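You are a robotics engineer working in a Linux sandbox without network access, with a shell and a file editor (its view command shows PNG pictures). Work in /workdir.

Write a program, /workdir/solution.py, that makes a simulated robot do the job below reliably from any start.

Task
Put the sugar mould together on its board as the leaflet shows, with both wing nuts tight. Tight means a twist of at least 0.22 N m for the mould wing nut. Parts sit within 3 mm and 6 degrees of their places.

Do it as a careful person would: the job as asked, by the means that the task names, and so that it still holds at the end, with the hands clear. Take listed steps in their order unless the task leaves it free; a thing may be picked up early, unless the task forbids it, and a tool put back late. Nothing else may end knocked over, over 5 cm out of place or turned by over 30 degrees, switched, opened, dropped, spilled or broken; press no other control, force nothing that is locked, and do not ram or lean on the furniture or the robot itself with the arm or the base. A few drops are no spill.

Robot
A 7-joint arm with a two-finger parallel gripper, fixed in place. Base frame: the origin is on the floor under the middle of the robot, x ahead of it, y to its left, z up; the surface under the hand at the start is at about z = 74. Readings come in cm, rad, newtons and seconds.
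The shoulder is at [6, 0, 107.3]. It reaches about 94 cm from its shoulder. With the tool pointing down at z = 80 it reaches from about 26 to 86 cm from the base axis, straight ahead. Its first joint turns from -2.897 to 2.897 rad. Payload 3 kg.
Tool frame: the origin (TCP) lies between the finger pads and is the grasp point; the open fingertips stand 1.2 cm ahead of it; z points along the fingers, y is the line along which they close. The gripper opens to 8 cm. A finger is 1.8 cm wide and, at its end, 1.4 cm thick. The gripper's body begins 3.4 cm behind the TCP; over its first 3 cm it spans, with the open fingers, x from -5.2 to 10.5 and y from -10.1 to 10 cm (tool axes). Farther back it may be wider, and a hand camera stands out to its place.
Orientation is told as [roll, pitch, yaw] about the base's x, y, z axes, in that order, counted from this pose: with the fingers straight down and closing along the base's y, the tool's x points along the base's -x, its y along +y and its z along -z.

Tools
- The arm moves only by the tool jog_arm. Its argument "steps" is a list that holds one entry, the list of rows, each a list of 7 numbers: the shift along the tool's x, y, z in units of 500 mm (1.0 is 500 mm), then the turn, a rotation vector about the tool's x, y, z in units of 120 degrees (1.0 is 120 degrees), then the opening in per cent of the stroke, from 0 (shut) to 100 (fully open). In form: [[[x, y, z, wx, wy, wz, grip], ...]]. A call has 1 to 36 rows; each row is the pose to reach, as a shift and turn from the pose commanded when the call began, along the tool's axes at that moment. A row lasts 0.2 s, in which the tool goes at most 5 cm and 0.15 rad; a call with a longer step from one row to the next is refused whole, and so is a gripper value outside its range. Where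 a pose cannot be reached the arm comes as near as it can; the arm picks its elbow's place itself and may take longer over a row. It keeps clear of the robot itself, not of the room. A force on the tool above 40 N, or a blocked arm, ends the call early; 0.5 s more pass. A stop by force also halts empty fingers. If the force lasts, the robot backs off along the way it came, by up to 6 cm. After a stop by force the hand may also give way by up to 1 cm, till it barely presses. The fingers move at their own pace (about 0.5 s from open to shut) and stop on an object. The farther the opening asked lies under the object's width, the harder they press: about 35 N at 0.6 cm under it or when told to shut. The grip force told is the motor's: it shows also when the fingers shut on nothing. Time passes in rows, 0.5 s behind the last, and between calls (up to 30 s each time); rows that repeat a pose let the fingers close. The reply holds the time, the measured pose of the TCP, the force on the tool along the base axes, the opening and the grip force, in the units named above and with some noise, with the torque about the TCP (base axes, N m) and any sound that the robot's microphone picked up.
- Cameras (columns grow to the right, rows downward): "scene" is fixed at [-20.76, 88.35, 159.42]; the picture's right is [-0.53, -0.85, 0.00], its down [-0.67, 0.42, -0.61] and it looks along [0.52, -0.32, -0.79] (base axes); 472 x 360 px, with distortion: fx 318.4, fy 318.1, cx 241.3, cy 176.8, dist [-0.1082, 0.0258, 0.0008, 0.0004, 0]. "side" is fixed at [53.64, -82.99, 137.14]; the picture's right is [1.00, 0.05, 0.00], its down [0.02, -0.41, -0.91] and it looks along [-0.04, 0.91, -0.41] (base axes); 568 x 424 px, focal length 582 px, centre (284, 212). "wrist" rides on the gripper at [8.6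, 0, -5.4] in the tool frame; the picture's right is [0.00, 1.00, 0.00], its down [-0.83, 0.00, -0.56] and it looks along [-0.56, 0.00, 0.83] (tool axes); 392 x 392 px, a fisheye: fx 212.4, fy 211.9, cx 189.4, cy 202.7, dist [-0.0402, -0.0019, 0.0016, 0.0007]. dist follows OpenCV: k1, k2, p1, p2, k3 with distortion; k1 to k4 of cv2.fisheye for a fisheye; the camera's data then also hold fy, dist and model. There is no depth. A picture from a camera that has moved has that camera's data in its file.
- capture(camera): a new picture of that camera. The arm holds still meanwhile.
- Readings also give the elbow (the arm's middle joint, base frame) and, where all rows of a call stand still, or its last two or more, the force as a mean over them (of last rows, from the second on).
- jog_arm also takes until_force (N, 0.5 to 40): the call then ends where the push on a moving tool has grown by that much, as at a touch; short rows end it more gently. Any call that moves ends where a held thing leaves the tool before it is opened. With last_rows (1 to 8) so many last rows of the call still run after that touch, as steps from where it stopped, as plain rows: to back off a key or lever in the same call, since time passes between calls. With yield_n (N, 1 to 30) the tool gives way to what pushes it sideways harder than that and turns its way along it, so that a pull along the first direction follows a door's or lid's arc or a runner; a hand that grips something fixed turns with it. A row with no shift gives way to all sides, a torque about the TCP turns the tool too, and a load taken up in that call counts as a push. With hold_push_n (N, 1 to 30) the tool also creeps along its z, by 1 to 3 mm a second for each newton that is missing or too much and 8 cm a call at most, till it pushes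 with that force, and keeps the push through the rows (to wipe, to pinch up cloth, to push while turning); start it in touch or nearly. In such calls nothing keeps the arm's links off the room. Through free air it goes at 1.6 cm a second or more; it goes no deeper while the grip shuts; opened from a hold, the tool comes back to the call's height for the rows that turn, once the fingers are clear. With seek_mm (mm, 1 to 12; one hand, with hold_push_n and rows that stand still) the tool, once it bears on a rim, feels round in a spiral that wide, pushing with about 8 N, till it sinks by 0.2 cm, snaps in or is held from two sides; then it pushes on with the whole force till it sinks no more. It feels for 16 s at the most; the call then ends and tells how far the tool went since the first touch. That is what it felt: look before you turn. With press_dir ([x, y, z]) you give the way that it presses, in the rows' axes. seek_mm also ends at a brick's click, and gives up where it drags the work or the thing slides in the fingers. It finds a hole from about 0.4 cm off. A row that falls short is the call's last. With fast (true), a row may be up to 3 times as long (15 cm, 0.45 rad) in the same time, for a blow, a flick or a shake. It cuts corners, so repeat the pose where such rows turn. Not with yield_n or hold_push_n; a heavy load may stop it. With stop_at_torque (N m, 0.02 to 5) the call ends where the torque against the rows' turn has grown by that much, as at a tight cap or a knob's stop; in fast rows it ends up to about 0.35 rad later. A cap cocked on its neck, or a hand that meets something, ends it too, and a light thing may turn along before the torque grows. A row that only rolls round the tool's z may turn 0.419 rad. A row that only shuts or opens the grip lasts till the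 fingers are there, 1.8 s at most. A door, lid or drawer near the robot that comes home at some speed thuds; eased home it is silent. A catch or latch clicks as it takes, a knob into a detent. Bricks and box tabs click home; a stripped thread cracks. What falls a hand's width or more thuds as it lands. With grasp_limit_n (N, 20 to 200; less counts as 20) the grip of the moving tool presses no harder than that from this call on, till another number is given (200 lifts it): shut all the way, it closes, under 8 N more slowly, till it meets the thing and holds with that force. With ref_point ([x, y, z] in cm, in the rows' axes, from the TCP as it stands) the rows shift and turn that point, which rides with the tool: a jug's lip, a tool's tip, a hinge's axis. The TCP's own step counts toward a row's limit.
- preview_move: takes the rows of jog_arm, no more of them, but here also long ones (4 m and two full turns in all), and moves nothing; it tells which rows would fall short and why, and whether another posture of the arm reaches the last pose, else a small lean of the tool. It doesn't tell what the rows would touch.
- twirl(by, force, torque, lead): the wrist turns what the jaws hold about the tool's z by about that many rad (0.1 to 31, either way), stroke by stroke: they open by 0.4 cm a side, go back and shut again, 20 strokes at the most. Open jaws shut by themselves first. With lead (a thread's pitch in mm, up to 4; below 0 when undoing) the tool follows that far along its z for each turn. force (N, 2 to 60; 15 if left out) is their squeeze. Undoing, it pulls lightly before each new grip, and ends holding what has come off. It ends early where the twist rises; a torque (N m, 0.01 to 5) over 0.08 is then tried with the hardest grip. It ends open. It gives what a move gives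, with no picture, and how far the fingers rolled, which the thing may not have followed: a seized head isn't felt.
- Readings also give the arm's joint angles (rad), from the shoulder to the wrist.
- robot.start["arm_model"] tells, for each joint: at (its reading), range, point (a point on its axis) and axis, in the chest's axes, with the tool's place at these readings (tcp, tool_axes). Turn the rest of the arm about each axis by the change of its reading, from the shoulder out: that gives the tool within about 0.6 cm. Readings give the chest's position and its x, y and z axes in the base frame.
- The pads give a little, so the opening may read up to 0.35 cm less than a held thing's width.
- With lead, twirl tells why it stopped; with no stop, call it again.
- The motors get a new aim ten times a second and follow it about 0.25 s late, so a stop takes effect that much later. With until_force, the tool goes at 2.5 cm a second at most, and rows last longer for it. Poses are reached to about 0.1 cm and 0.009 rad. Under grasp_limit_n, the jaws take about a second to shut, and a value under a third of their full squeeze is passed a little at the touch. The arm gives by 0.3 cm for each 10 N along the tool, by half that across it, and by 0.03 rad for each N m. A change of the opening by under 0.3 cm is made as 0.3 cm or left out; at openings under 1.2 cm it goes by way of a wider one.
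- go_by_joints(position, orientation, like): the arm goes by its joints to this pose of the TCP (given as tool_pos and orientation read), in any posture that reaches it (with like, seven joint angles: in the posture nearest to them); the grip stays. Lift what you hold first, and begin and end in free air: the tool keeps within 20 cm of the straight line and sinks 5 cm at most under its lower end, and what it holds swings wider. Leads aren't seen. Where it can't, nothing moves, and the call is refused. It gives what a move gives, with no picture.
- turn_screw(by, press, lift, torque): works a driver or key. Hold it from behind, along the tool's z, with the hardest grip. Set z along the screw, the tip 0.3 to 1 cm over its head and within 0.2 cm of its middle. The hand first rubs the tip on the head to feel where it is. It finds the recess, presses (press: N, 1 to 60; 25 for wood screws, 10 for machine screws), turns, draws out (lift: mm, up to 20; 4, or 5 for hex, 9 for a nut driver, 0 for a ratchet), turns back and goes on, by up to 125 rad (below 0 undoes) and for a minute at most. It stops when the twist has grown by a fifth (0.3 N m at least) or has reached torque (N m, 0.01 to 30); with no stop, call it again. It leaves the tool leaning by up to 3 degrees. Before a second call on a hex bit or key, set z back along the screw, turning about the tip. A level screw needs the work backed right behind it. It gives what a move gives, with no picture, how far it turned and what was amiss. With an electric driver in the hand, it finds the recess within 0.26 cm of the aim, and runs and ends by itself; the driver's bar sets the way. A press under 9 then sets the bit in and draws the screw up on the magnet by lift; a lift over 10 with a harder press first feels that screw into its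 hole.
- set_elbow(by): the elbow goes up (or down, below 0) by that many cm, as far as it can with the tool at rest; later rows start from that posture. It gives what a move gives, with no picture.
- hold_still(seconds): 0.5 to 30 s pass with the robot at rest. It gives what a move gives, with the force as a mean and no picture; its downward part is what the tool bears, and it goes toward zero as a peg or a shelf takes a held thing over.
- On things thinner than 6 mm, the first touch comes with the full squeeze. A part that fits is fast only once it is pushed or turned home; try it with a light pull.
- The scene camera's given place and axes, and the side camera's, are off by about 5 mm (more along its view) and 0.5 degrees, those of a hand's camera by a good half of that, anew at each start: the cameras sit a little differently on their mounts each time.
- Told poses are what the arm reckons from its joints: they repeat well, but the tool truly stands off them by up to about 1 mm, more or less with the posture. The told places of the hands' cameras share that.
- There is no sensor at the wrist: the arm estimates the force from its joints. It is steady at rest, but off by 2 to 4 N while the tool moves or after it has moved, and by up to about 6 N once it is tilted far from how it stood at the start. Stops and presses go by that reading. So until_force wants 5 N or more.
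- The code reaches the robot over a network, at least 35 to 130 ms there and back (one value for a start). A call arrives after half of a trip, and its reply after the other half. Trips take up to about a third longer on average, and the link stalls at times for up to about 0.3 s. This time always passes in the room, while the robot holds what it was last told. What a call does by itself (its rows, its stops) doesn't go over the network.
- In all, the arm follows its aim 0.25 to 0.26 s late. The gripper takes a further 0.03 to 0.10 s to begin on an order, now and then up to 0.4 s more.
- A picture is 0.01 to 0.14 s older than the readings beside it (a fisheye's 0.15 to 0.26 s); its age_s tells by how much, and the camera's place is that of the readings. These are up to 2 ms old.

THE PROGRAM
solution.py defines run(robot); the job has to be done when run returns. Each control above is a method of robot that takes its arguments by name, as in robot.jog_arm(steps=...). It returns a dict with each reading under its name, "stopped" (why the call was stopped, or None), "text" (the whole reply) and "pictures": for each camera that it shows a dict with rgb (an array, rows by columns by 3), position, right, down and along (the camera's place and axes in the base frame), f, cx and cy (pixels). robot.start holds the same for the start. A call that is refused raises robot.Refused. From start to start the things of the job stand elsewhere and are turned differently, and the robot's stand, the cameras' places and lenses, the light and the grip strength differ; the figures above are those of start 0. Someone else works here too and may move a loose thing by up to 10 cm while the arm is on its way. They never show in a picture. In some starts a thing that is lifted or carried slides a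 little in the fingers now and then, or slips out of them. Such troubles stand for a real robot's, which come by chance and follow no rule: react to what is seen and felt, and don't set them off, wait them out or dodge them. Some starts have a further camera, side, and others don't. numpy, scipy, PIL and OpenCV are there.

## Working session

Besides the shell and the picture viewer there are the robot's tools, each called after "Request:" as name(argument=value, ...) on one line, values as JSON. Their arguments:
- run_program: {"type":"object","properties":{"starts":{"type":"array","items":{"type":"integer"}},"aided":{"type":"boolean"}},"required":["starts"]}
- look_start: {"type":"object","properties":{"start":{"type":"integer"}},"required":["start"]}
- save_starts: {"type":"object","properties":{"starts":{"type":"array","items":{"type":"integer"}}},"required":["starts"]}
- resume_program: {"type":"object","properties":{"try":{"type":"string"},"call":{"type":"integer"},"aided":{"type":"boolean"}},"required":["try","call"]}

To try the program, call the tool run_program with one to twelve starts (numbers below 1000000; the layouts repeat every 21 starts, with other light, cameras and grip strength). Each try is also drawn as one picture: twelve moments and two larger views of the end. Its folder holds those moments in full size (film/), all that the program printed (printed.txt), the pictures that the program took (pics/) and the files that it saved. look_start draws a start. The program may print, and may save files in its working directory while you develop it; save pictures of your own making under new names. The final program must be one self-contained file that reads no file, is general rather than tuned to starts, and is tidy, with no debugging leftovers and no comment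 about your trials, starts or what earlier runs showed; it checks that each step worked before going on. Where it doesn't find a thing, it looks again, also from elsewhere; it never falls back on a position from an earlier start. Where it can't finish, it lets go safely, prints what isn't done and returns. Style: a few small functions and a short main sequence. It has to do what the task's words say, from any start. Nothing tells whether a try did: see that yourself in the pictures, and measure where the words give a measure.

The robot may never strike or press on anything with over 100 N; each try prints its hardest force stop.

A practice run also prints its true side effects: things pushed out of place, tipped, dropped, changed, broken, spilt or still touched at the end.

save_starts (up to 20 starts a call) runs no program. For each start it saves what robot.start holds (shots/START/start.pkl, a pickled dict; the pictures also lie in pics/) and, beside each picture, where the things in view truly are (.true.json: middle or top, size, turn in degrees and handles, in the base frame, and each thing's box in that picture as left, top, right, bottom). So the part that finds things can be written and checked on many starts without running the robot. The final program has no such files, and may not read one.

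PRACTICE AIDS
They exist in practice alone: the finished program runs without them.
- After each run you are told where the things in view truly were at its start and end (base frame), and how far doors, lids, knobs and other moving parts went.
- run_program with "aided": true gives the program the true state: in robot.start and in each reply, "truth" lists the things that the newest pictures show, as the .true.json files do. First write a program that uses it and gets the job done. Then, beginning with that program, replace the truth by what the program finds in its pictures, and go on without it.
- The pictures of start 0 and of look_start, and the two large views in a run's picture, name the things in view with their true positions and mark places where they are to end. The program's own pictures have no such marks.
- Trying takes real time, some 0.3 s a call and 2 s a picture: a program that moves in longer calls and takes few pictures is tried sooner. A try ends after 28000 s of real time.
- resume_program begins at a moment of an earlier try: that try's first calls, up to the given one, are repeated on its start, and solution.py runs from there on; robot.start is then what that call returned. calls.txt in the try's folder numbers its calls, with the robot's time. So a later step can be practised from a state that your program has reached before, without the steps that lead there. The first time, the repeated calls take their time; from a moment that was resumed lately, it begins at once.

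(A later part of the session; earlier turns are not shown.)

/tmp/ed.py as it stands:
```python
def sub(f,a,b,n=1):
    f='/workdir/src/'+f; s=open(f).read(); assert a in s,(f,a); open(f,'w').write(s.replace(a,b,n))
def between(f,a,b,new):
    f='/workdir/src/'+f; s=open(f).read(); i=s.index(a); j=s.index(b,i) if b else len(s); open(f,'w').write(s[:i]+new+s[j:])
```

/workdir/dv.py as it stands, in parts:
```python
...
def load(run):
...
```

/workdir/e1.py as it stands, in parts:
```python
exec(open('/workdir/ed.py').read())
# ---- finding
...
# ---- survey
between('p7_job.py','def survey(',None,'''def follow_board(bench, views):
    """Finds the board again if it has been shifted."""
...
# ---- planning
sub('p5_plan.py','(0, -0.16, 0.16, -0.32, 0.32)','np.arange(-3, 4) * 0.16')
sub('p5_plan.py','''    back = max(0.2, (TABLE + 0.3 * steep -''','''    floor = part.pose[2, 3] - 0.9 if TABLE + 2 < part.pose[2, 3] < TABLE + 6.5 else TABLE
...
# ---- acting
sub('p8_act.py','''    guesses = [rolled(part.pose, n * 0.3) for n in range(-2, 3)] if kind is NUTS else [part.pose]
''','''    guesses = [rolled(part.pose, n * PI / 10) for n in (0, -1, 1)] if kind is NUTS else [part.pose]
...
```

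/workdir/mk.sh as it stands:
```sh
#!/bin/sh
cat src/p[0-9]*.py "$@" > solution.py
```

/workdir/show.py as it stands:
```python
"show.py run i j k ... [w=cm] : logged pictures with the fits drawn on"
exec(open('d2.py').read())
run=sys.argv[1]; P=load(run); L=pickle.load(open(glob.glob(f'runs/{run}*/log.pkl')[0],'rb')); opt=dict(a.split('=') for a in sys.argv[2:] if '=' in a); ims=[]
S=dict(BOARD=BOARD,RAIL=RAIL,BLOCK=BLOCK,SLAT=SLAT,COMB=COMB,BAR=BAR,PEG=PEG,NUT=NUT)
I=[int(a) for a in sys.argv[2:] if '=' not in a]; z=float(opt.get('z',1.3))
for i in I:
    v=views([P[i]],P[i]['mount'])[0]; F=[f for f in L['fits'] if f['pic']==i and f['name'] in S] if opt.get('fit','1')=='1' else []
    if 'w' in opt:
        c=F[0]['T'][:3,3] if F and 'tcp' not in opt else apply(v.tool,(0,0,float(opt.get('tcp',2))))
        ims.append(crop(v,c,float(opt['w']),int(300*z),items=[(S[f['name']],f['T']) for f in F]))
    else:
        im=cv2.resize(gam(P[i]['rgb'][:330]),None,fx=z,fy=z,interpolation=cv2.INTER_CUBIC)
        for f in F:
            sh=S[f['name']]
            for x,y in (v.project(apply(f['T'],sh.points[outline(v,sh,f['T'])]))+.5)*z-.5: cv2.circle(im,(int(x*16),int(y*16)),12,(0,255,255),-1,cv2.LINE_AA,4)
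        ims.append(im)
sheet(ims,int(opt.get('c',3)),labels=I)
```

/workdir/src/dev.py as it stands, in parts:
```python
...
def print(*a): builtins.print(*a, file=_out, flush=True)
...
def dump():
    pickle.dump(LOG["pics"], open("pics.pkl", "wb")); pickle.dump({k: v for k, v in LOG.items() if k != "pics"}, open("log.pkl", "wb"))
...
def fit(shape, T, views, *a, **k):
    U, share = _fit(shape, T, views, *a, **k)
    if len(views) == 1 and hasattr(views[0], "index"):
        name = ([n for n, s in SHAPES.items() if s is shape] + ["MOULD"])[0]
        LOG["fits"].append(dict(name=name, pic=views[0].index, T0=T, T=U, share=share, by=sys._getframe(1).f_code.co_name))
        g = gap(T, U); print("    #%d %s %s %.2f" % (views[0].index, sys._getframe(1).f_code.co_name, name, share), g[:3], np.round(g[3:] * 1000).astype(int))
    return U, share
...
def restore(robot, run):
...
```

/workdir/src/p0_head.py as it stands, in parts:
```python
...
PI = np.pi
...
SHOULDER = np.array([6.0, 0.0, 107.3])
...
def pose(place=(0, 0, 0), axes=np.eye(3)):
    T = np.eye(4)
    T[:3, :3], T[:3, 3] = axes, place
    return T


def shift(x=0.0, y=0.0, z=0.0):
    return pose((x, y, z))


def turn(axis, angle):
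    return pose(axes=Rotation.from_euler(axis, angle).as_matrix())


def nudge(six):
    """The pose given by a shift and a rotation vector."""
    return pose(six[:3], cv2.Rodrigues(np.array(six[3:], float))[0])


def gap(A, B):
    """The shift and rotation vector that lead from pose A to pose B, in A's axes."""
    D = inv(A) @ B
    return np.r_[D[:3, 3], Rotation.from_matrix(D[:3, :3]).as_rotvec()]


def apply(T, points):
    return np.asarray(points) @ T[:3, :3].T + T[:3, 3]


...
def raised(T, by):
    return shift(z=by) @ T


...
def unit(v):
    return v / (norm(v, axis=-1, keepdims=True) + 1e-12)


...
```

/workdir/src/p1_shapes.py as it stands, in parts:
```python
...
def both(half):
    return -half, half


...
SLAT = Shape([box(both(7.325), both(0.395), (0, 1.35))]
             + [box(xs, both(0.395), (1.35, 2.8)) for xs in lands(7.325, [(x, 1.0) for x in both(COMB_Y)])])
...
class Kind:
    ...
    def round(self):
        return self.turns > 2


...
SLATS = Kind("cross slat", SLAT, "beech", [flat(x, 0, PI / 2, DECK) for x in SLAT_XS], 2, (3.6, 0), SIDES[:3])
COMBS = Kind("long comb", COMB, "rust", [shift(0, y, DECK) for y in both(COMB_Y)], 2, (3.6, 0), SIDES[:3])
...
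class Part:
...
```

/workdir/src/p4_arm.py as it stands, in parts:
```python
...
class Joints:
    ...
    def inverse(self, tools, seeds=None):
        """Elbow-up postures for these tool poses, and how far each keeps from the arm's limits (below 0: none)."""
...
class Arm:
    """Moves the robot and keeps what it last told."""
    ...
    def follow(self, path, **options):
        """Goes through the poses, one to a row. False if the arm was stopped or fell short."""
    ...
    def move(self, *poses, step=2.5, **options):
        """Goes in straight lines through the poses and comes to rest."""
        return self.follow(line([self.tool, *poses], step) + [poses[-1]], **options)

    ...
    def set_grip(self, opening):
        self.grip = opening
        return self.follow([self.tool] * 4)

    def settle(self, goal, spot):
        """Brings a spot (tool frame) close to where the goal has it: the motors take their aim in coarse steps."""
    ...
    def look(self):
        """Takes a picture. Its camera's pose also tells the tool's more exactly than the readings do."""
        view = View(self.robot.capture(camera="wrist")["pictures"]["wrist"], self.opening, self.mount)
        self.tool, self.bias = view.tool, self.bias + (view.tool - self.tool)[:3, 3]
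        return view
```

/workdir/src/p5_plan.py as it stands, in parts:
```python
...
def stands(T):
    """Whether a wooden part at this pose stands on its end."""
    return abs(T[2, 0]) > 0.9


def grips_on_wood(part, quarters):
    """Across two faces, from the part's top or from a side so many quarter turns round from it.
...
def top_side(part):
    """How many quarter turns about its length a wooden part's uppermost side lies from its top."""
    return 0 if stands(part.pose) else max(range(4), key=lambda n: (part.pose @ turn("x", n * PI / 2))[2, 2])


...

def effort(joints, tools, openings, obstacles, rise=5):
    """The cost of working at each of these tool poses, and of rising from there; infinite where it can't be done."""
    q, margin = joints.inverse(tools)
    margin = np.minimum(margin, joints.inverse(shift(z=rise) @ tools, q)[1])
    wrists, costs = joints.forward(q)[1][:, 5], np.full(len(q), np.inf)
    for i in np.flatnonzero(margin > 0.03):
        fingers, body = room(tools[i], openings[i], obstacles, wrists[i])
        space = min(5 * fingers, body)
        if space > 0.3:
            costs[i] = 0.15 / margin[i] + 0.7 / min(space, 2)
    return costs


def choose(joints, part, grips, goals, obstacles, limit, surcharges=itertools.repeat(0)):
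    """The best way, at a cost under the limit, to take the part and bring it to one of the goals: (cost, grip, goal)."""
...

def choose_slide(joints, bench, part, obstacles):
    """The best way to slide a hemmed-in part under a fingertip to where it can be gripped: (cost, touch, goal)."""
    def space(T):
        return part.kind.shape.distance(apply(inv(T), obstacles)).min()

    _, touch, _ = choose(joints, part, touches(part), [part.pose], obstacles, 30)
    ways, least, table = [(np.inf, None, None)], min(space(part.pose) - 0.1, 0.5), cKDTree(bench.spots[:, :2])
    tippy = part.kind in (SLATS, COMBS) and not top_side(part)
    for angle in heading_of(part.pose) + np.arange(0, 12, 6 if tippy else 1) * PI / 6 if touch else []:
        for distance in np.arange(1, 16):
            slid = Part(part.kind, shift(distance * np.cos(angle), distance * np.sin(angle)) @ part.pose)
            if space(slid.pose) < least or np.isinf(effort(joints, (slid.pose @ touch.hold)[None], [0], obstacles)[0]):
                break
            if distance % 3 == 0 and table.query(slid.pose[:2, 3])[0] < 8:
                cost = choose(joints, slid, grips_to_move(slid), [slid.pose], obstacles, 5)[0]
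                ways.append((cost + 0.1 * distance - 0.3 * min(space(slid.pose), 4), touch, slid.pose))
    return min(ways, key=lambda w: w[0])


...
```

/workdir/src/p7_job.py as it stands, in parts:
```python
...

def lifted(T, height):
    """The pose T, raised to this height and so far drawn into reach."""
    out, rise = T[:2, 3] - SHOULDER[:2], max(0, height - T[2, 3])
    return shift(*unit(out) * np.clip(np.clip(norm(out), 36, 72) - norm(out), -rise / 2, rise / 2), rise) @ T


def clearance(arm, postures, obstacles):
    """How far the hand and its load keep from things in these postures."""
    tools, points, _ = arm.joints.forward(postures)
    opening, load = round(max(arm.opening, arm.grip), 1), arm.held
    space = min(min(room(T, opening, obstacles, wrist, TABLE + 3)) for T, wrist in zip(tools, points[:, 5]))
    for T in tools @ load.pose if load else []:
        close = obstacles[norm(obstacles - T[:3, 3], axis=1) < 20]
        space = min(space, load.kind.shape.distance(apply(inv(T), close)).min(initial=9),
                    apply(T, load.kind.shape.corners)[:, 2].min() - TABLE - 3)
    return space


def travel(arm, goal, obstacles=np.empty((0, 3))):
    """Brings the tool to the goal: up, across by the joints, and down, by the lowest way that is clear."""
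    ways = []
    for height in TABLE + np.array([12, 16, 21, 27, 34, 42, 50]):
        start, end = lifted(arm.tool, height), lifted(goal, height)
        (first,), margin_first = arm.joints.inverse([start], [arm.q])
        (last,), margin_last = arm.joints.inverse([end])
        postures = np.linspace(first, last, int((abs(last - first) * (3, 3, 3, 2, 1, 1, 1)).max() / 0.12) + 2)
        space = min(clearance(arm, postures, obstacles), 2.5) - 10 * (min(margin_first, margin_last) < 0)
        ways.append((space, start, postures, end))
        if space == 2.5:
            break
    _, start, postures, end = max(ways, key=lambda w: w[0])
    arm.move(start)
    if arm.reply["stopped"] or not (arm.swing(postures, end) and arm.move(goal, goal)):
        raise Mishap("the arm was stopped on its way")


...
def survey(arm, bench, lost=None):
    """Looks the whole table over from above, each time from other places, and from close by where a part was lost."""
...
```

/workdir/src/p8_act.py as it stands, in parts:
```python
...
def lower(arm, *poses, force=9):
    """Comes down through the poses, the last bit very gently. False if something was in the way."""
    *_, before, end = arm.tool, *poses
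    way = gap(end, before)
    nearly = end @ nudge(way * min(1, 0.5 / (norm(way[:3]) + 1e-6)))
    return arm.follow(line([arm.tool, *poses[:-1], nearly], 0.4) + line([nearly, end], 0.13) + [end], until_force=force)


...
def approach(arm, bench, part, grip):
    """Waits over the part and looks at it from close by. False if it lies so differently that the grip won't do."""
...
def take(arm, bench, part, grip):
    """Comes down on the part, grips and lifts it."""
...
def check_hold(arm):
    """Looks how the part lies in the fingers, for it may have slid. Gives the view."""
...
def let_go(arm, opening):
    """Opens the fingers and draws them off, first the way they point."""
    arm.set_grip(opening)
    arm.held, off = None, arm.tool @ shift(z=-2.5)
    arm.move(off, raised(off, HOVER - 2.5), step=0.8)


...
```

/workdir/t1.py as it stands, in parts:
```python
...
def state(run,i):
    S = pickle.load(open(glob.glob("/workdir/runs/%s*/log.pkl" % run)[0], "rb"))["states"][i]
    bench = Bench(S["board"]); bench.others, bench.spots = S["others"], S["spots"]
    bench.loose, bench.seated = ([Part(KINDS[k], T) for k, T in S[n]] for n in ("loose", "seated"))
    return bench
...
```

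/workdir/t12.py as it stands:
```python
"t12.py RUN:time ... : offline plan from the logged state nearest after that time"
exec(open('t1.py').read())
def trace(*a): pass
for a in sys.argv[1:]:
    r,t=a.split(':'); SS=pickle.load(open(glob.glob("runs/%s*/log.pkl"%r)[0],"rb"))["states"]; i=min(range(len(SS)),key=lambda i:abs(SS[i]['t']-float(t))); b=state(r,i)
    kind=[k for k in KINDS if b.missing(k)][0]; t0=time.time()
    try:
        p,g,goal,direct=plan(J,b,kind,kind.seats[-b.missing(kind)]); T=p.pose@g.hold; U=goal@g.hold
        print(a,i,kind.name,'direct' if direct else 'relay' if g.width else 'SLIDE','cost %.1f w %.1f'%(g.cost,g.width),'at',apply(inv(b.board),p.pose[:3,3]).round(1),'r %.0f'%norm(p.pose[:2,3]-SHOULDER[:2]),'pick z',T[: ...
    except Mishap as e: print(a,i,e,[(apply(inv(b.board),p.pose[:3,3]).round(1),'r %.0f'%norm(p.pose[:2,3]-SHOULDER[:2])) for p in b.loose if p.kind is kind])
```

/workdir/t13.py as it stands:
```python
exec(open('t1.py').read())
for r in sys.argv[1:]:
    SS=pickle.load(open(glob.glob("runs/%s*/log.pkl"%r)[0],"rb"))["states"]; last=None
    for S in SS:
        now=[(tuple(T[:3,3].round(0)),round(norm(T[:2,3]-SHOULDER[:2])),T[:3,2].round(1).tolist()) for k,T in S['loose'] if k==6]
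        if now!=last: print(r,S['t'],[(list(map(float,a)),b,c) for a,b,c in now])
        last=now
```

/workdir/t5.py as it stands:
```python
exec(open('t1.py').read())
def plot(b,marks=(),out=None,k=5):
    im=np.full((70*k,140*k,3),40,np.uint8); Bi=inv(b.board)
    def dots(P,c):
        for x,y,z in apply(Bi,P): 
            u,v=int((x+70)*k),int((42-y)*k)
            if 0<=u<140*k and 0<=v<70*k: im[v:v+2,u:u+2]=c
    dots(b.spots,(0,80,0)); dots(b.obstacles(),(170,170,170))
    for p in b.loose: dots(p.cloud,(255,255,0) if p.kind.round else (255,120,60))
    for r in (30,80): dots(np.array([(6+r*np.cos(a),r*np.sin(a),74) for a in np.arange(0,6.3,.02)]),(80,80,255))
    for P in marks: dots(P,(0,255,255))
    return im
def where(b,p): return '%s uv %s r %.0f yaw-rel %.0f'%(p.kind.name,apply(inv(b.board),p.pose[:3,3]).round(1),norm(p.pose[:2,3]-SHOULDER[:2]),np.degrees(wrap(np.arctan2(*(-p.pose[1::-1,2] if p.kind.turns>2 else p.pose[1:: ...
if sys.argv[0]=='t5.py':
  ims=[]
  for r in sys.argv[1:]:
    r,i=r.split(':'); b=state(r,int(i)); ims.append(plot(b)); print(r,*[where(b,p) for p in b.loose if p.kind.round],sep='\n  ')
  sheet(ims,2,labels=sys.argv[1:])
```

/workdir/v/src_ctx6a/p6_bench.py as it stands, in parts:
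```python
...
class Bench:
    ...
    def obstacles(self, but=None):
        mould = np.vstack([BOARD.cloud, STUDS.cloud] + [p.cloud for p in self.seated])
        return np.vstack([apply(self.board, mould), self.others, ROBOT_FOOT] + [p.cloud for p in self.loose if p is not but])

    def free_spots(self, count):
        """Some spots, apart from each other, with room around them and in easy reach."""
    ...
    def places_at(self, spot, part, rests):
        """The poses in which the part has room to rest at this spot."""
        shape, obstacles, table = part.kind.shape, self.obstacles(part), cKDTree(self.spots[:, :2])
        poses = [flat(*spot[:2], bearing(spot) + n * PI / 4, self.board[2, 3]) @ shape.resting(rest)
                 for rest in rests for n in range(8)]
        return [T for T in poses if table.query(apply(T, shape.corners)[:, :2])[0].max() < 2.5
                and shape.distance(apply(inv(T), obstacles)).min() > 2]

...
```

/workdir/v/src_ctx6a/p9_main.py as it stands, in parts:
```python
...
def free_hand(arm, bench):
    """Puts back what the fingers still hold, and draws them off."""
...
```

View /workdir/v/a.jpg

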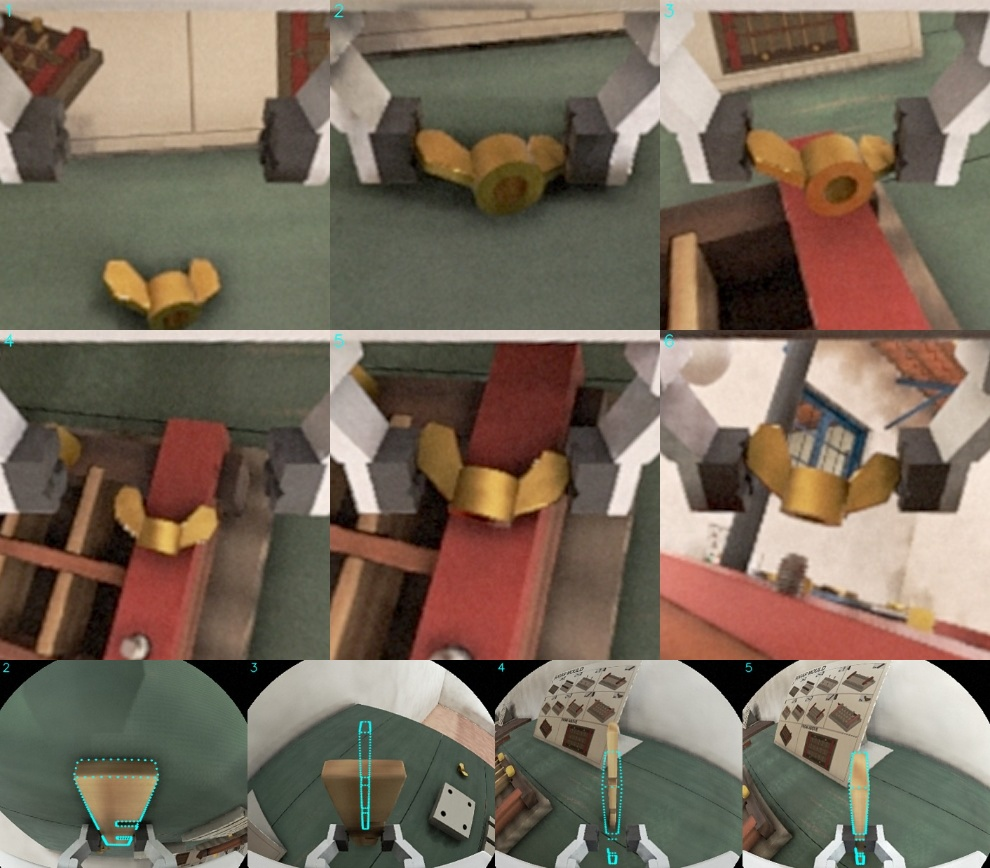

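```bash
cd /workdir; sed -n 196,236p runs/034_start29/log.txt | grep "#" | cut -c1-120; grep check_hold runs/039*/log.txt | head -3;  python show.py 034_start29 104 121 138 139 z=0.9 c=4
```

```text
    #101 locate_mould MOULD 0.72 [-0.01 -0.03  0.05] [ 2 -1  0]
    #101 inspect SLAT 0.93 [-0.03 -0.01 -0.01] [0 0 1]
    #102 approach SLAT 0.94 [-0.03 -0.02  0.01] [ 0 -1 -1]
    #103 take SLAT 0.95 [-0.07  0.03  0.03] [-2 -2 -2]
    #104 check_hold SLAT 0.90 [-0.02  0.    0.02] [1 1 0]
    #104 check_hold SLAT 0.90 [-0.02 -0.    0.01] [0 1 0]
    #119 approach SLAT 0.87 [-0.05  0.03 -0.  ] [ 0 -1 -2]
    #120 take SLAT 0.92 [-0.03 -0.02  0.02] [ 1 -1 -3]
    #121 check_hold SLAT 0.92 [-0.02 -0.02  0.02] [-4  1 -1]
    #121 check_hold SLAT 0.92 [-0.02 -0.01  0.02] [ 0  0 -1]
    #136 approach SLAT 0.93 [ 0.07 -0.03  0.02] [ 0 -3  1]
    #137 take SLAT 0.86 [ 0.    0.02 -0.01] [0 2 2]
    #138 check_hold SLAT 0.85 [ 0.01 -0.   -0.02] [2 2 0]
    #138 check_hold SLAT 0.83 [ 0.01 -0.   -0.01] [0 1 0]
    #139 approach SLAT 0.14 [ 0.   -0.12 -0.04] [0 0 0]
    #154 approach SLAT 0.75 [-0.09 -0.02  0.  ] [ 0  0 -1]
    #155 take SLAT 0.62 [-0.01 -0.    0.03] [ 0 -2  0]
    #156 check_hold SLAT 0.68 [-0.04  0.01  0.01] [-3 -3  5]
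    #156 check_hold SLAT 0.68 [-0.01  0.01  0.01] [-1 -1  2]
    #2 check_hold SLAT 0.83 [-0.04  0.    0.  ] [-6 -1  2]
    #2 check_hold SLAT 0.82 [-0.04  0.01  0.  ] [-2 -1  2]
    #5 check_hold SLAT 0.87 [-0.05 -0.01  0.06] [1 6 3]
```

View /workdir/v/a.jpg

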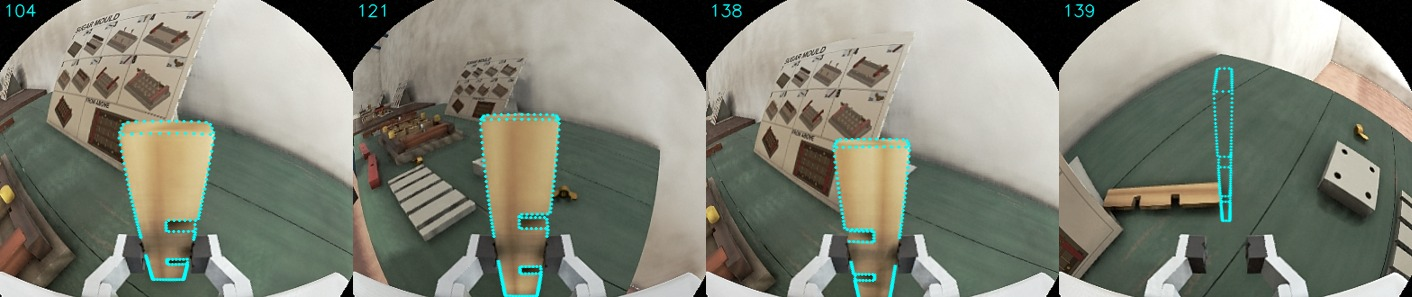

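```bash
cd /workdir; cat > src/x9.py <<'E'
def run(robot):
    arm, bench = restore(robot, "034"); rng = np.random.default_rng(0)
    def up(part, tag):
        v = arm.look(); T, share = fit(part.kind.shape, part.pose, [v], (.2, .2, .2, .03, .03, .03), (0.3, 0.15, 0.06)); print("  UP" if share > .5 else "  DOWN", tag, "%.2f" % share, gap(part.pose, T), arm.reply["time_s"]); return share > .5
    _set = Arm.set_grip
    for kind, n in ((SLATS, 5), (COMBS, 5)):
      for i in range(n):
       try:
        part = [p for p in bench.loose if p.kind is kind][0]; obstacles = bench.obstacles(part)
        q = (1, 3) if stands(part.pose) else (top_side(part),)
        pitch = (0, .4, 0, .6, .2)[i]
        grips = [g for s in q for g in grips_on_wood(part, s) if abs(abs(g.hold[0, 2]) - np.sin(pitch)) < .03]
        places = [T for s in bench.free_spots(3) for T in bench.places_at(s, part, [turn("y", a) for a in both(PI / 2)])]
        _, grip, goal = choose(arm.joints, part, grips, places[::3], obstacles, 16)
        if not grip: print("no way", pitch); continue
        approach(arm, bench, part, grip); take(arm, bench, part, grip)
        held = arm.held
        travel(arm, raised(goal, 2) @ inv(held.pose), bench.obstacles()); check_hold(arm)
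        arm.settle(raised(goal, 1) @ inv(held.pose), held.pose[:3, 3])
        lower(arm, raised(arm.tool, -1.1), force=7); check_hold(arm)
        print(kind.name, "pitch", pitch, "w", grip.width, "x", grip.hold[0, 3], "tool z", arm.tool[:3, 2], "off", gap(goal, arm.tool @ held.pose) * (1, 1, 1, 1e3, 1e3, 1e3), arm.reply["contact_force"])
        part = Part(kind, goal); bench.loose.insert(0, part)
        arm.set_grip(grip.opening); ok = up(part, "opened")
        let_go(arm, grip.opening); ok = up(part, "off")
        if not ok: survey(arm, bench, part)
       except Mishap as e: print("MISHAP", e); free_hand(arm, bench); survey(arm, bench, part)
    dump()
E
sh mk.sh src/dev.py src/x9.py
```

```text
(no output)
```

Request:
resume_program(try="034_start29", call=493)

```text
start 29: the program ran to its end; ended at 1297 s after 352 calls; force stops 1, the hardest at 40 N; side effects: none; picture: runs/040_start29/film.png
truly, at the start (base frame, cm): side rail middle [7.9, 61.6, 75.6], turned 44.0 degrees; end block middle [49.7, 30.9, 75.4], turned 87.0 degrees; long comb middle [-2.8, 70.2, 75.8], turned 48.0 degrees; red clamp bar middle [7.0, 40.8, 75.0], turned 48.0 degrees; side rail middle [4.4, 64.6, 75.6], turned 45.0 degrees; end block middle [68.7, 30.0, 75.4], turned 154.0 degrees; long comb middle [0.0, 81.9, 75.4], turned 52.0 degrees; red clamp bar middle [24.9, 24.4, 75.0], turned 39.0 degrees; cross slat middle [39.4, 18.9, 75.8], turned -45.0 degrees; cross slat middle [42.2, 16.1, 75.8], turned -45.0 degrees; cross slat middle [39.3, 4.1, 75.4], turned 45.0 degrees; cross slat middle [62.2, 0.2, 75.4], turned -22.0 degrees; cross slat middle [50.7, 7.6, 75.8], turned -45.0 degrees; yellow locking peg middle [58.8, 8.2, 74.7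], turned -140.0 degrees; yellow locking peg middle [50.8, 48.6, 74.7], turned 109.0 degrees; yellow locking peg middle [70.5, 17.5, 74.7], turned 90.0 degrees
truly, at the end (base frame, cm): side rail middle [22.3, 39.3, 77.6], turned -45.0 degrees; end block middle [37.5, 35.5, 77.8], turned 135.0 degrees; long comb middle [57.8, 36.4, 86.8], turned 18.0 degrees; red clamp bar middle [7.0, 40.8, 75.0], turned 48.0 degrees; side rail middle [33.6, 50.5, 77.6], turned 135.0 degrees; end block middle [18.5, 54.5, 77.8], turned -45.0 degrees; long comb middle [47.9, 29.4, 86.8], turned 123.0 degrees; red clamp bar middle [24.9, 24.4, 75.0], turned 39.0 degrees; cross slat middle [27.8, 44.9, 77.8], turned -45.0 degrees; cross slat middle [25.0, 47.8, 77.8], turned -45.0 degrees; cross slat middle [30.8, 41.9, 77.8], turned 135.0 degrees; cross slat middle [63.8, -8.7, 74.4], turned -10.0 degrees; cross slat middle [21.9, 50.8, 77.8], turned -45.0 degrees; yellow locking peg middle [17.9, 43.7, 77.9], turned -105.0 degrees; yellow locking peg middle [26.7, 34.8, 77.9], turned -120.0 degrees; yellow locking peg middle [38.0, 46.1, 77.9], turned -104.0 degrees
```

```bash
cd /workdir; grep -v "^    #\|reached" runs/040_*/log.txt | cut -c1-200
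```

```text
    !! t=749.4 stopped in row 19: the force on the tool changed by as much as was ask [] [-0.6, -0.9, 0.3] 4.32
cross slat pitch 0 w 2.8 x 0.0 tool z [-0.46  0.89  0.01] off [ 0.03  0.01 -0.01 -0.56  3.85  1.59] [1.1, -2.6, 4.7]
  UP opened 0.82 [-0.01 -0.07  0.03 -0.    0.   -0.01] 766.8
  UP off 0.83 [-0.05 -0.06  0.   -0.   -0.   -0.01] 770.7
    !! t=795.1 stopped in row 2: the held thing left the tool; the commanded pose is  [] [-0.9, 0.7, -0.8] 0.0
MISHAP the cross slat slipped out of the fingers
    stock cross slat [ 62.13 -19.75   0.39] up [-0.  1. -0.]
    !! t=904.0 stopped in row 17: the force on the tool passed its limit at 40 N (the [] [0.0, 0.3, 1.0] 4.3
    !! t=907.2 stopped in row 6: the held thing left the tool; the commanded pose is  [] [-0.8, -1.2, -1.5] 0.0
MISHAP the cross slat did not come up
    stock cross slat [ 62.17 -19.61   0.4 ] up [-0.  1. -0.]
no way 0.6
cross slat pitch 0.2 w 2.8 x 0.0 tool z [-0.   -0.98 -0.19] off [-0.06  0.01  0.05  0.86 -0.27 -3.94] [-0.6, 0.3, 2.0]
  DOWN opened 0.10 [-0.03  0.03  0.01 -0.   -0.    0.  ] 1035.8
  DOWN off 0.16 [ 0.    0.05  0.02 -0.   -0.01 -0.  ] 1039.7
    stock cross slat [ 63.33 -12.61   0.43] up [-0.  1.  0.]
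long comb pitch 0 w 0.79 x 6.3 tool z [-0.55  0.83 -0.02] off [ 0.06 -0.02 -0.01 -2.42 -5.76  0.78] [0.4, -1.5, 6.2]
  UP opened 0.87 [-0.   -0.02 -0.31 -0.    0.02 -0.  ] 1151.6
  UP off 0.85 [-0.   -0.01 -0.3   0.    0.02 -0.  ] 1155.5
    NOTE refused it found no way there; nothing moved [ 53.97  32.44 115.95] [ 0.6   0.96 -0.    0.5   0.    2.82 -3.14]
    NOTE refused it found no way there; nothing moved [ 53.97  32.44 115.95] [ 0.6   0.96 -0.    0.5   0.    2.82 -3.14]
    NOTE refused it found no way there; nothing moved [ 53.97  32.44 115.95] [ 0.6   0.96 -0.    0.5   0.    2.82 -3.14]
    !! t=1169.2 None ['out of reach, approached as far as the arm can: row 1 (row 1: the arm is stretched; short by 1.6 cm and 0.052 rad)'] [-0.3, 1.0, -1.1] 4.26
MISHAP the arm was stopped on its way
    !! t=1171.4 None ['out of reach, approached as far as the arm can: row 1 (row 1: the arm is stretched; short by 0.6 cm and 0.0 rad)'] [-0.1, 0.8, -0.6] 5.26
    stock long comb [-39.57  -3.83   1.73] up [-0. -0.  1.]
    stock long comb [25.05  3.14 12.92] up [ 1. -0. -0.]
long comb pitch 0 w 0.79 x 6.3 tool z [ 0.57 -0.82  0.02] off [-0.09  0.02  0.04  0.25 -0.36 -3.03] [0.0, 0.4, 0.2]
  UP opened 0.98 [-0.13  0.06 -0.13 -0.    0.02  0.  ] 1292.8
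  UP off 0.93 [-0.17  0.08 -0.16 -0.    0.02  0.  ] 1296.7
no way 0.6
no way 0.2
```

```bash
cd /workdir; cat > /tmp/e.py <<'E'
exec(open('/workdir/ed.py').read())
sub('p8_act.py','min(1, 0.5 / (norm(way[:3]) + 1e-6))','min(1, 0.9 / (norm(way[:3]) + 1e-6))')
between('p7_job.py','def lifted(','def clearance','')
sub('p5_plan.py','def effort(','''def lifted(T, height):
    """The pose T, raised to this height and so far drawn into reach."""
    out, rise = T[:2, 3] - SHOULDER[:2], max(0, height - T[2, 3])
    return shift(*unit(out) * np.clip(np.clip(norm(out), 36, 72) - norm(out), -rise / 2, rise / 2), rise) @ T


def effort(''')
sub('p5_plan.py','obstacles, rise=5):','obstacles):')
sub('p5_plan.py','''    margin = np.minimum(margin, joints.inverse(shift(z=rise) @ tools, q)[1])
''','''    for higher in (raised(tools, 5), [lifted(T, T[2, 3] + 14) for T in tools]):
        margin = np.minimum(margin, joints.inverse(higher, q)[1])
''')
sub('p7_job.py','min(margin_first, margin_last) < 0)','min(margin_first, margin_last) < 0.05)')
E
python /tmp/e.py; grep -n "slat cost" runs/034_start6/log.txt | head -1 | cut -c1-150; cat > src/x9.py <<'E'
def run(robot):
    arm, bench = restore(robot, "034")
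    def up(part):
        v = arm.look(); T, share = fit(part.kind.shape, part.pose, [v], (.2, .2, .2, .03, .03, .06), (0.3, 0.15, 0.06))
        if share > .5: part.pose = T
        return share > .5
    def release(variant, grip):
        if variant == 1: arm.set_grip(arm.opening - .2); arm.set_grip(grip.width + .3)
        if variant == 2:
            arm.follow([arm.tool] * 4, grasp_limit_n=20); arm.grip = grip.width + .1; arm.follow([arm.tool] * 4, grasp_limit_n=200)
        arm.set_grip(grip.opening)
    part = [p for p in bench.loose if p.kind is SLATS][0]
    for i in range(18):
       try:
        if not stands(part.pose):
            obstacles = bench.obstacles(part)
            grips = [g for g in grips_on_wood(part, top_side(part)) if abs(abs(g.hold[0, 2]) - .2) < .03]
            places = [T for s in bench.free_spots(2) for T in bench.places_at(s, part, [turn("y", a) for a in both(PI / 2)])]
            _, grip, goal = choose(arm.joints, part, grips, places[::3], obstacles, 16)
        elif grip.width < 2:
            goal = part.pose; _, grip, goal = choose(arm.joints, part, [g for s in (1, 3) for g in grips_on_wood(part, s) if abs(abs(g.hold[0, 2]) - .2) < .03], [goal], bench.obstacles(part), 16)
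        if norm((part.pose @ grip.come - arm.tool)[:3, 3]) > 1: approach(arm, bench, part, grip)
        else: arm.move(part.pose @ grip.come)
        if norm((part.pose @ grip.come - arm.tool)[:3, 3]) > 1:
            take(arm, bench, part, grip); held = arm.held
            travel(arm, raised(goal, 2) @ inv(held.pose), bench.obstacles())
        else:
            arm.set_grip(0); bench.loose.remove(part); held = arm.held = Part(SLATS, inv(arm.tool) @ part.pose); arm.move(raised(arm.tool, 2))
        check_hold(arm)
        arm.settle(raised(goal, 1) @ inv(held.pose), held.pose[:3, 3])
        lower(arm, raised(arm.tool, -1.1), force=7)
        off = gap(goal, arm.tool @ held.pose) * (1, 1, 1, 1e3, 1e3, 1e3)
        part = Part(SLATS, goal); bench.loose.insert(0, part); arm.held = None
        release(i % 3, grip); ok = up(part)
        print("TRIAL", i % 3, grip.width, "UP" if ok else "DOWN", off, gap(goal, part.pose), arm.reply["contact_force"])
        if not ok:
            let_go(arm, grip.opening); survey(arm, bench, part); part = [p for p in bench.loose if p.kind is SLATS and top_side(p)][0]
       except Mishap as e: print("MISHAP", e); break
    dump()
E
sh mk.sh src/dev.py src/x9.py
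```

```text
139:cross slat cost 0.3 t 517.2 direct w 0.79 2.3 [0.  0.  2.5] [ 0.  0. -1.] call 320
```

Request:
resume_program(try="034_start6", call=320)

```text
start 6: the program crashed; ended at 1173 s after 439 calls; force stops 0; side effects: mould slat2 on the floor; picture: runs/041_start6/film.png
truly, at the start (base frame, cm): side rail middle [6.6, 60.8, 75.6], turned 45.0 degrees; end block middle [48.4, 34.6, 75.4], turned -29.0 degrees; long comb middle [5.3, 81.8, 75.8], turned 32.0 degrees; red clamp bar middle [7.0, 41.3, 75.0], turned 44.0 degrees; side rail middle [4.7, 64.6, 75.6], turned 45.0 degrees; end block middle [68.4, 43.3, 75.4], turned 47.0 degrees; long comb middle [-10.4, 80.7, 75.4], turned 29.0 degrees; red clamp bar middle [26.4, 24.7, 75.0], turned -147.0 degrees; cross slat middle [39.4, 18.9, 75.8], turned -45.0 degrees; cross slat middle [42.2, 16.1, 75.8], turned -45.0 degrees; cross slat middle [65.7, 32.2, 75.4], turned -125.0 degrees; cross slat middle [43.1, 1.1, 75.4], turned 42.0 degrees; cross slat middle [50.7, 7.6, 75.8], turned -45.0 degrees; yellow locking peg middle [61.1, 29.7, 74.7], turned 65.0 degrees; yellow locking peg middle [73.0, 21.2, 74.7], turned 44.0 degrees; yellow locking peg middle [69.3, 15.1, 74.7], turned -26.0 degrees
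truly, at the end (base frame, cm): side rail middle [22.3, 39.3, 77.6], turned -45.0 degrees; end block middle [37.3, 35.4, 77.8], turned 135.0 degrees; long comb middle [5.3, 81.8, 75.8], turned 32.0 degrees; red clamp bar middle [7.0, 41.3, 75.0], turned 44.0 degrees; side rail middle [33.4, 50.5, 77.6], turned 135.0 degrees; end block middle [18.4, 54.4, 77.8], turned -45.0 degrees; long comb middle [-10.4, 80.7, 75.4], turned 29.0 degrees; red clamp bar middle [26.4, 24.7, 75.0], turned -147.0 degrees; cross slat middle [39.4, 18.9, 75.8], turned -45.0 degrees; cross slat middle [42.2, 16.1, 75.8], turned -45.0 degrees; cross slat middle [-8.6, 54.9, 0.3], turned -54.0 degrees; cross slat middle [43.1, 1.1, 75.4], turned 42.0 degrees; cross slat middle [50.7, 7.6, 75.8], turned -45.0 degrees; yellow locking peg middle [17.9, 43.8, 77.9], turned -46.0 degrees; yellow locking peg middle [37.9, 46.0, 77.9], turned -88.0 degrees; yellow locking peg middle [29.0, 54.9, 77.9], turned -120.0 degrees
Traceback (most recent call last):
  File "solution.py", line 1452, in run
    if norm((part.pose @ grip.come - arm.tool)[:3, 3]) > 1: approach(arm, bench, part, grip)
                         ^^^^^^^^^
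AttributeError: 'NoneType' object has no attribute 'come'
```

```bash
cd /workdir; grep -v "^    #\|reached\|stock" runs/041_*/log.txt | cut -c1-170
```

```text
    NOTE refused it found no way there; nothing moved [ -9.87  58.86 100.97] [ 2.18  0.56 -0.    1.72 -1.19  1.71 -0.8 ]
    NOTE refused it found no way there; nothing moved [ -9.87  58.86 100.97] [ 2.18  0.56 -0.    1.72 -1.19  1.71 -0.8 ]
    NOTE refused it found no way there; nothing moved [ -9.87  58.86 100.97] [ 2.18  0.56 -0.    1.72 -1.19  1.71 -0.8 ]
    NOTE refused it found no way there; nothing moved [ -5.7   59.73 100.29] [ 2.1   0.55 -0.    1.72 -1.14  1.67 -0.7 ]
    NOTE refused it found no way there; nothing moved [-3.63 60.07 99.96] [ 2.06  0.55 -0.01  1.72 -1.12  1.65 -0.65]
    NOTE refused it found no way there; nothing moved [ -5.7   59.73 100.29] [ 2.1   0.55 -0.    1.72 -1.14  1.67 -0.7 ]
    NOTE refused it found no way there; nothing moved [ -9.87  58.86 100.97] [ 2.18  0.56 -0.    1.72 -1.19  1.71 -0.8 ]
TRIAL 0 0.79 DOWN [ 0.   -0.05  0.    0.27  1.05 -2.55] [ 0.  0. -0.  0.  0.  0.] [-0.2, 3.1, 0.6]
TRIAL 1 2.8 DOWN [ 0.03 -0.02  0.03  3.57  0.51 -4.73] [ 0. -0.  0.  0.  0.  0.] [0.9, 3.3, 0.1]
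TRIAL 2 2.8 DOWN [-0.05  0.02 -0.04  4.71 -3.97  2.84] [0. 0. 0. 0. 0. 0.] [0.5, 3.4, -1.4]
    !! t=920.8 stopped in row 21: the force on the tool changed by as much as was ask [] [0.0, 0.4, 0.1] 4.29
TRIAL 0 2.8 UP [ 0.02 -0.03 -0.   -2.06 -0.33  0.02] [ 0.01 -0.1  -0.   -0.01 -0.    0.  ] [1.2, 2.8, -0.6]
TRIAL 1 2.8 DOWN [ 0.02 -0.01  0.   -3.35 -2.94  2.76] [ 0.  0.  0.  0.  0. -0.] [0.9, 2.3, -1.9]
    !! t=1056.6 stopped in row 21: the force on the tool changed by as much as was ask [] [0.1, 0.8, 0.5] 4.29
    NOTE refused it found no way there; nothing moved [-7.64 56.79 94.95] [ 2.15  0.6  -0.    1.81 -1.17  1.65 -0.68]
    NOTE refused it found no way there; nothing moved [-3.01 56.5  92.37] [ 2.01  0.52 -0.01  1.85 -0.94  1.45 -0.1 ]
    NOTE refused it found no way there; nothing moved [-3.01 56.5  92.37] [ 2.01  0.52 -0.01  1.85 -0.94  1.45 -0.1 ]
    NOTE refused it found no way there; nothing moved [-7.64 56.79 94.95] [ 2.15  0.6  -0.    1.81 -1.17  1.65 -0.68]
    NOTE refused it found no way there; nothing moved [-5.56 56.66 93.76] [ 2.1   0.57 -0.    1.83 -1.08  1.57 -0.45]
    NOTE refused it found no way there; nothing moved [-4.64 56.59 93.24] [ 2.07  0.55 -0.01  1.84 -1.03  1.53 -0.33]
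    NOTE refused it found no way there; nothing moved [-5.56 56.66 93.76] [ 2.1   0.57 -0.    1.83 -1.08  1.57 -0.45]
    NOTE refused it found no way there; nothing moved [-7.64 56.79 94.95] [ 2.15  0.6  -0.    1.81 -1.17  1.65 -0.68]
TRIAL 2 2.8 UP [-0.12 -0.    0.01  1.31 -1.18  2.07] [-0.09  0.14  0.02 -0.01  0.    0.02] [0.4, 2.1, -1.6]
TRIAL 0 2.8 UP [-0.13  0.02  0.01  2.57 -2.51  5.14] [-0.17  0.08 -0.02 -0.01 -0.    0.01] [1.3, 2.0, -1.1]
TRIAL 1 2.8 DOWN [-0.09  0.02  0.06 -1.35  0.77 -2.38] [0. 0. 0. 0. 0. 0.] [1.0, 4.2, -0.4]
    !! t=1117.8 None ['heard: thud'] [-0.4, 2.9, -0.7] 8.01
```

```bash
cd /workdir
python - <<'E'
s=open('/workdir/src/x9.py').read()
a=s.index("    def release("); b=s.index("    part = [p for")
s=s[:a]+'''    def release(variant, grip):
        arm.move(raised(arm.tool, -(.15, .3, .5)[variant]), step=.15); print("   press", arm.reply["contact_force"])
        arm.set_grip(grip.opening)
'''+s[b:]
s=s.replace("lower(arm, raised(arm.tool, -1.1), force=7)","lower(arm, raised(arm.tool, -.6), force=7); arm.move(raised(arm.tool, -1.2), step=.13, until_force=7)")
s=s.replace("for s in bench.free_spots(2)","for s in [np.array([55., 20, 74]) * 0 + apply(bench.board, (40, 14, 0))]").replace("range(18)","range(15)")
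s=s.replace("    part = [p for p in bench.loose if p.kind is SLATS][0]\n","    part = max([p for p in bench.loose if p.kind is SLATS], key=lambda p: p.pose[0, 3]); print(*[apply(inv(bench.board), p.pose[:3, 3]) for p in bench.loose])\n")
open('/workdir/src/x9.py','w').write(s)
E
sh mk.sh src/dev.py src/x9.py; python - <<'E'
import sys; sys.argv=['x']
exec(open('/workdir/t5.py').read())
SS=pickle.load(open('runs/034_start6/log.pkl','rb'))['states']; i=[k for k,S in enumerate(SS) if abs(S['t']-517.2)<1][0]; b=state('034_start6',i)
print([apply(inv(b.board),s).round(0) for s in b.free_spots(4)]); cv2.imwrite('v/a.jpg',plot(b,[np.array(b.free_spots(4))+d for d in ((0,0,0),(.4,0,0),(0,.4,0))])[...,::-1])
E
```

```text
[array([40., 20.,  0.]), array([ 19., -16.,   0.]), array([-26.,  16.,  -0.]), array([-58.,  -5.,   0.])]
```

View /workdir/v/a.jpg

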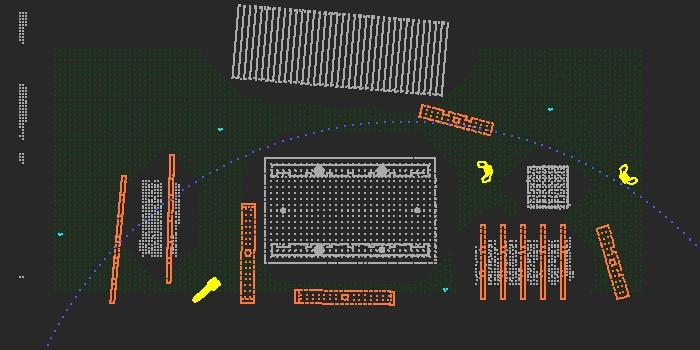

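```bash
cd /workdir; sed -i 's/runs\/%s\*\/log.pkl" % run)\[0\]/runs\/%s\/log.pkl" % run)[0]/' t1.py; sed -i 's/runs\/%s\*\/log.pkl"%r/runs\/%s\/log.pkl"%r/' t12.py t13.py; sed -i "s/runs\/{run}\*\/log.pkl/runs\/{run}\/log.pkl/" show.py; grep -n "glob" dv.py | head -3
python - <<'E'
s=open('/workdir/src/x9.py').read()
s=s.replace("[np.array([55., 20, 74]) * 0 + apply(bench.board, (40, 14, 0))]","[s for s in bench.free_spots(9) if apply(inv(bench.board), s)[1] > 3 and 0 < apply(inv(bench.board), s)[0] < 50]")
open('/workdir/src/x9.py','w').write(s)
E
sh mk.sh src/dev.py src/x9.py
```

```text
3:import pickle,glob
5:    f=(glob.glob(f'/workdir/runs/{run}/pics.pkl')+glob.glob(f'/workdir/runs/{run}*/pics.pkl'))[0]; P=pickle.load(open(f,'rb'))
8:        F=sorted(glob.glob(f[:-4]+'/*_wrist.json'),key=lambda n:int(n.split('/')[-1].split('_')[0])); F=[n for n in F if '/000_' not in n]
```

Request:
resume_program(try="034_start6", call=320)

```text
start 6: the program crashed; ended at 615 s after 79 calls; force stops 0; side effects: none; picture: runs/042_start6/film.png
truly, at the start (base frame, cm): side rail middle [6.6, 60.8, 75.6], turned 45.0 degrees; end block middle [48.4, 34.6, 75.4], turned -29.0 degrees; long comb middle [5.3, 81.8, 75.8], turned 32.0 degrees; red clamp bar middle [7.0, 41.3, 75.0], turned 44.0 degrees; side rail middle [4.7, 64.6, 75.6], turned 45.0 degrees; end block middle [68.4, 43.3, 75.4], turned 47.0 degrees; long comb middle [-10.4, 80.7, 75.4], turned 29.0 degrees; red clamp bar middle [26.4, 24.7, 75.0], turned -147.0 degrees; cross slat middle [39.4, 18.9, 75.8], turned -45.0 degrees; cross slat middle [42.2, 16.1, 75.8], turned -45.0 degrees; cross slat middle [65.7, 32.2, 75.4], turned -125.0 degrees; cross slat middle [43.1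, 1.1, 75.4], turned 42.0 degrees; cross slat middle [50.7, 7.6, 75.8], turned -45.0 degrees; yellow locking peg middle [61.1, 29.7, 74.7], turned 65.0 degrees; yellow locking peg middle [73.0, 21.2, 74.7], turned 44.0 degrees; yellow locking peg middle [69.3, 15.1, 74.7], turned -26.0 degrees
truly, at the end (base frame, cm): side rail middle [22.3, 39.3, 77.6], turned -45.0 degrees; end block middle [37.3, 35.4, 77.8], turned 135.0 degrees; long comb middle [5.3, 81.8, 75.8], turned 32.0 degrees; red clamp bar middle [7.0, 41.3, 75.0], turned 44.0 degrees; side rail middle [33.4, 50.5, 77.6], turned 135.0 degrees; end block middle [18.4, 54.4, 77.8], turned -45.0 degrees; long comb middle [-10.4, 80.7, 75.4], turned 29.0 degrees; red clamp bar middle [26.4, 24.7, 75.0], turned -147.0 degrees; cross slat middle [39.4, 18.9, 75.8], turned -45.0 degrees; cross slat middle [42.2, 16.1, 75.8], turned -45.0 degrees; cross slat middle [84.0, 36.3, 74.4], turned -167.0 degrees; cross slat middle [43.1, 1.1, 75.4], turned 42.0 degrees; cross slat middle [50.7, 7.6, 75.8], turned -45.0 degrees; yellow locking peg middle [17.9, 43.8, 77.9], turned -46.0 degrees; yellow locking peg middle [37.9, 46.0, 77.9], turned -88.0 degrees; yellow locking peg middle [29.0, 54.9, 77.9], turned -120.0 degrees
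Traceback (most recent call last):
  File "solution.py", line 1450, in run
    if norm((part.pose @ grip.come - arm.tool)[:3, 3]) > 1: approach(arm, bench, part, grip)
                         ^^^^^^^^^
AttributeError: 'NoneType' object has no attribute 'come'
```

```bash
cd /workdir; grep -v "^    #\|reached\|stock\|changed by" runs/042_*/log.txt | cut -c1-150
```

```text
[51.68 -3.13  0.81] [ 13.17 -15.38  -0.04] [ 49.09 -10.7    0.8 ] [-52.34  -1.9    0.06] [35.68 17.75  0.02] [ 41.74 -20.14   0.13] [-42.1   10.01   0
   press [0.6, 2.6, 5.1]
TRIAL 0 0.79 DOWN [ 0.07 -0.01 -0.   -0.19 -1.21 -2.67] [ 0.  0.  0.  0.  0. -0.] [1.5, 3.1, 0.7]
```

```bash
cd /workdir; cat > src/x9.py <<'E'
def run(robot):
    arm, bench = restore(robot, "034")
    def tilt(T0, tag):
        v = arm.look(); foot = apply(T0, (-7.325 * np.sign(T0[2, 0]), 0, 1.4)); axis = T0[:3, 2]
        fits = [fit(SLAT, nudge(np.r_[foot, a * axis]) @ shift(*-foot) @ T0, [v], (.1, .1, .1, .02, .02, .02), (0.2, 0.1, 0.06)) for a in np.arange(-5, 6) * .03]
        T, share = max(fits, key=lambda f: f[1]); print("TILT", tag, "%.2f" % share, arm.opening, gap(T0, T) * (1, 1, 1, 1e3, 1e3, 1e3), arm.reply["contact_force"])
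    part = max([p for p in bench.loose if p.kind is SLATS], key=lambda p: p.pose[0, 3]); obstacles = bench.obstacles(part)
    grips = [g for g in grips_on_wood(part, 0) if abs(abs(g.hold[0, 2]) - .2) < .03]
    places = [T for s in bench.free_spots(9) if apply(inv(bench.board), s)[1] > 3 and 0 < apply(inv(bench.board), s)[0] < 50 for T in bench.places_at(s, part, [turn("y", a) for a in both(PI / 2)])]
    _, grip, goal = choose(arm.joints, part, grips, places[::3], obstacles, 16)
    approach(arm, bench, part, grip); take(arm, bench, part, grip); held = arm.held
    travel(arm, raised(goal, 2) @ inv(held.pose), bench.obstacles())
    for i in range(5):
        check_hold(arm)
        arm.settle(raised(goal, 1) @ inv(held.pose), held.pose[:3, 3])
        lower(arm, raised(arm.tool, -.6), force=7); arm.move(raised(arm.tool, -1.2), step=.13, until_force=7)
        if i % 2: arm.move(raised(arm.tool, -.2))
        tilt(goal, "held")
        for o in ((1.3, 1.7, 2.3) if i < 3 else (2.3,)):
            arm.set_grip(o); tilt(goal, o)
        arm.set_grip(0); arm.move(raised(arm.tool, 2))
    dump()
E
sh mk.sh src/dev.py src/x9.py
```

```text
(no output)
```

Request:
resume_program(try="034_start6", call=320)

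```text
start 6: the program ran to its end; ended at 622 s after 88 calls; force stops 0; side effects: mould slat2 is still touched; picture: runs/043_start6/film.png
truly, at the start (base frame, cm): side rail middle [6.6, 60.8, 75.6], turned 45.0 degrees; end block middle [48.4, 34.6, 75.4], turned -29.0 degrees; long comb middle [5.3, 81.8, 75.8], turned 32.0 degrees; red clamp bar middle [7.0, 41.3, 75.0], turned 44.0 degrees; side rail middle [4.7, 64.6, 75.6], turned 45.0 degrees; end block middle [68.4, 43.3, 75.4], turned 47.0 degrees; long comb middle [-10.4, 80.7, 75.4], turned 29.0 degrees; red clamp bar middle [26.4, 24.7, 75.0], turned -147.0 degrees; cross slat middle [39.4, 18.9, 75.8], turned -45.0 degrees; cross slat middle [42.2, 16.1, 75.8], turned -45.0 degrees; cross slat middle [65.7, 32.2, 75.4], turned -125.0 degrees; cross slat middle [43.1, 1.1, 75.4], turned 42.0 degrees; cross slat middle [50.7, 7.6, 75.8], turned -45.0 degrees; yellow locking peg middle [61.1, 29.7, 74.7], turned 65.0 degrees; yellow locking peg middle [73.0, 21.2, 74.7], turned 44.0 degrees; yellow locking peg middle [69.3, 15.1, 74.7], turned -26.0 degrees
truly, at the end (base frame, cm): side rail middle [22.3, 39.3, 77.6], turned -45.0 degrees; end block middle [37.3, 35.4, 77.8], turned 135.0 degrees; long comb middle [5.3, 81.8, 75.8], turned 32.0 degrees; red clamp bar middle [7.0, 41.3, 75.0], turned 44.0 degrees; side rail middle [33.4, 50.5, 77.6], turned 135.0 degrees; end block middle [18.4, 54.4, 77.8], turned -45.0 degrees; long comb middle [-10.4, 80.7, 75.4], turned 29.0 degrees; red clamp bar middle [26.4, 24.7, 75.0], turned -147.0 degrees; cross slat middle [39.4, 18.9, 75.8], turned -45.0 degrees; cross slat middle [42.2, 16.1, 75.8], turned -45.0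 degrees; cross slat middle [76.0, 39.1, 83.3], turned -15.0 degrees; cross slat middle [43.1, 1.1, 75.4], turned 42.0 degrees; cross slat middle [50.7, 7.6, 75.8], turned -45.0 degrees; yellow locking peg middle [17.9, 43.8, 77.9], turned -46.0 degrees; yellow locking peg middle [37.9, 46.0, 77.9], turned -88.0 degrees; yellow locking peg middle [29.0, 54.9, 77.9], turned -120.0 degrees
```

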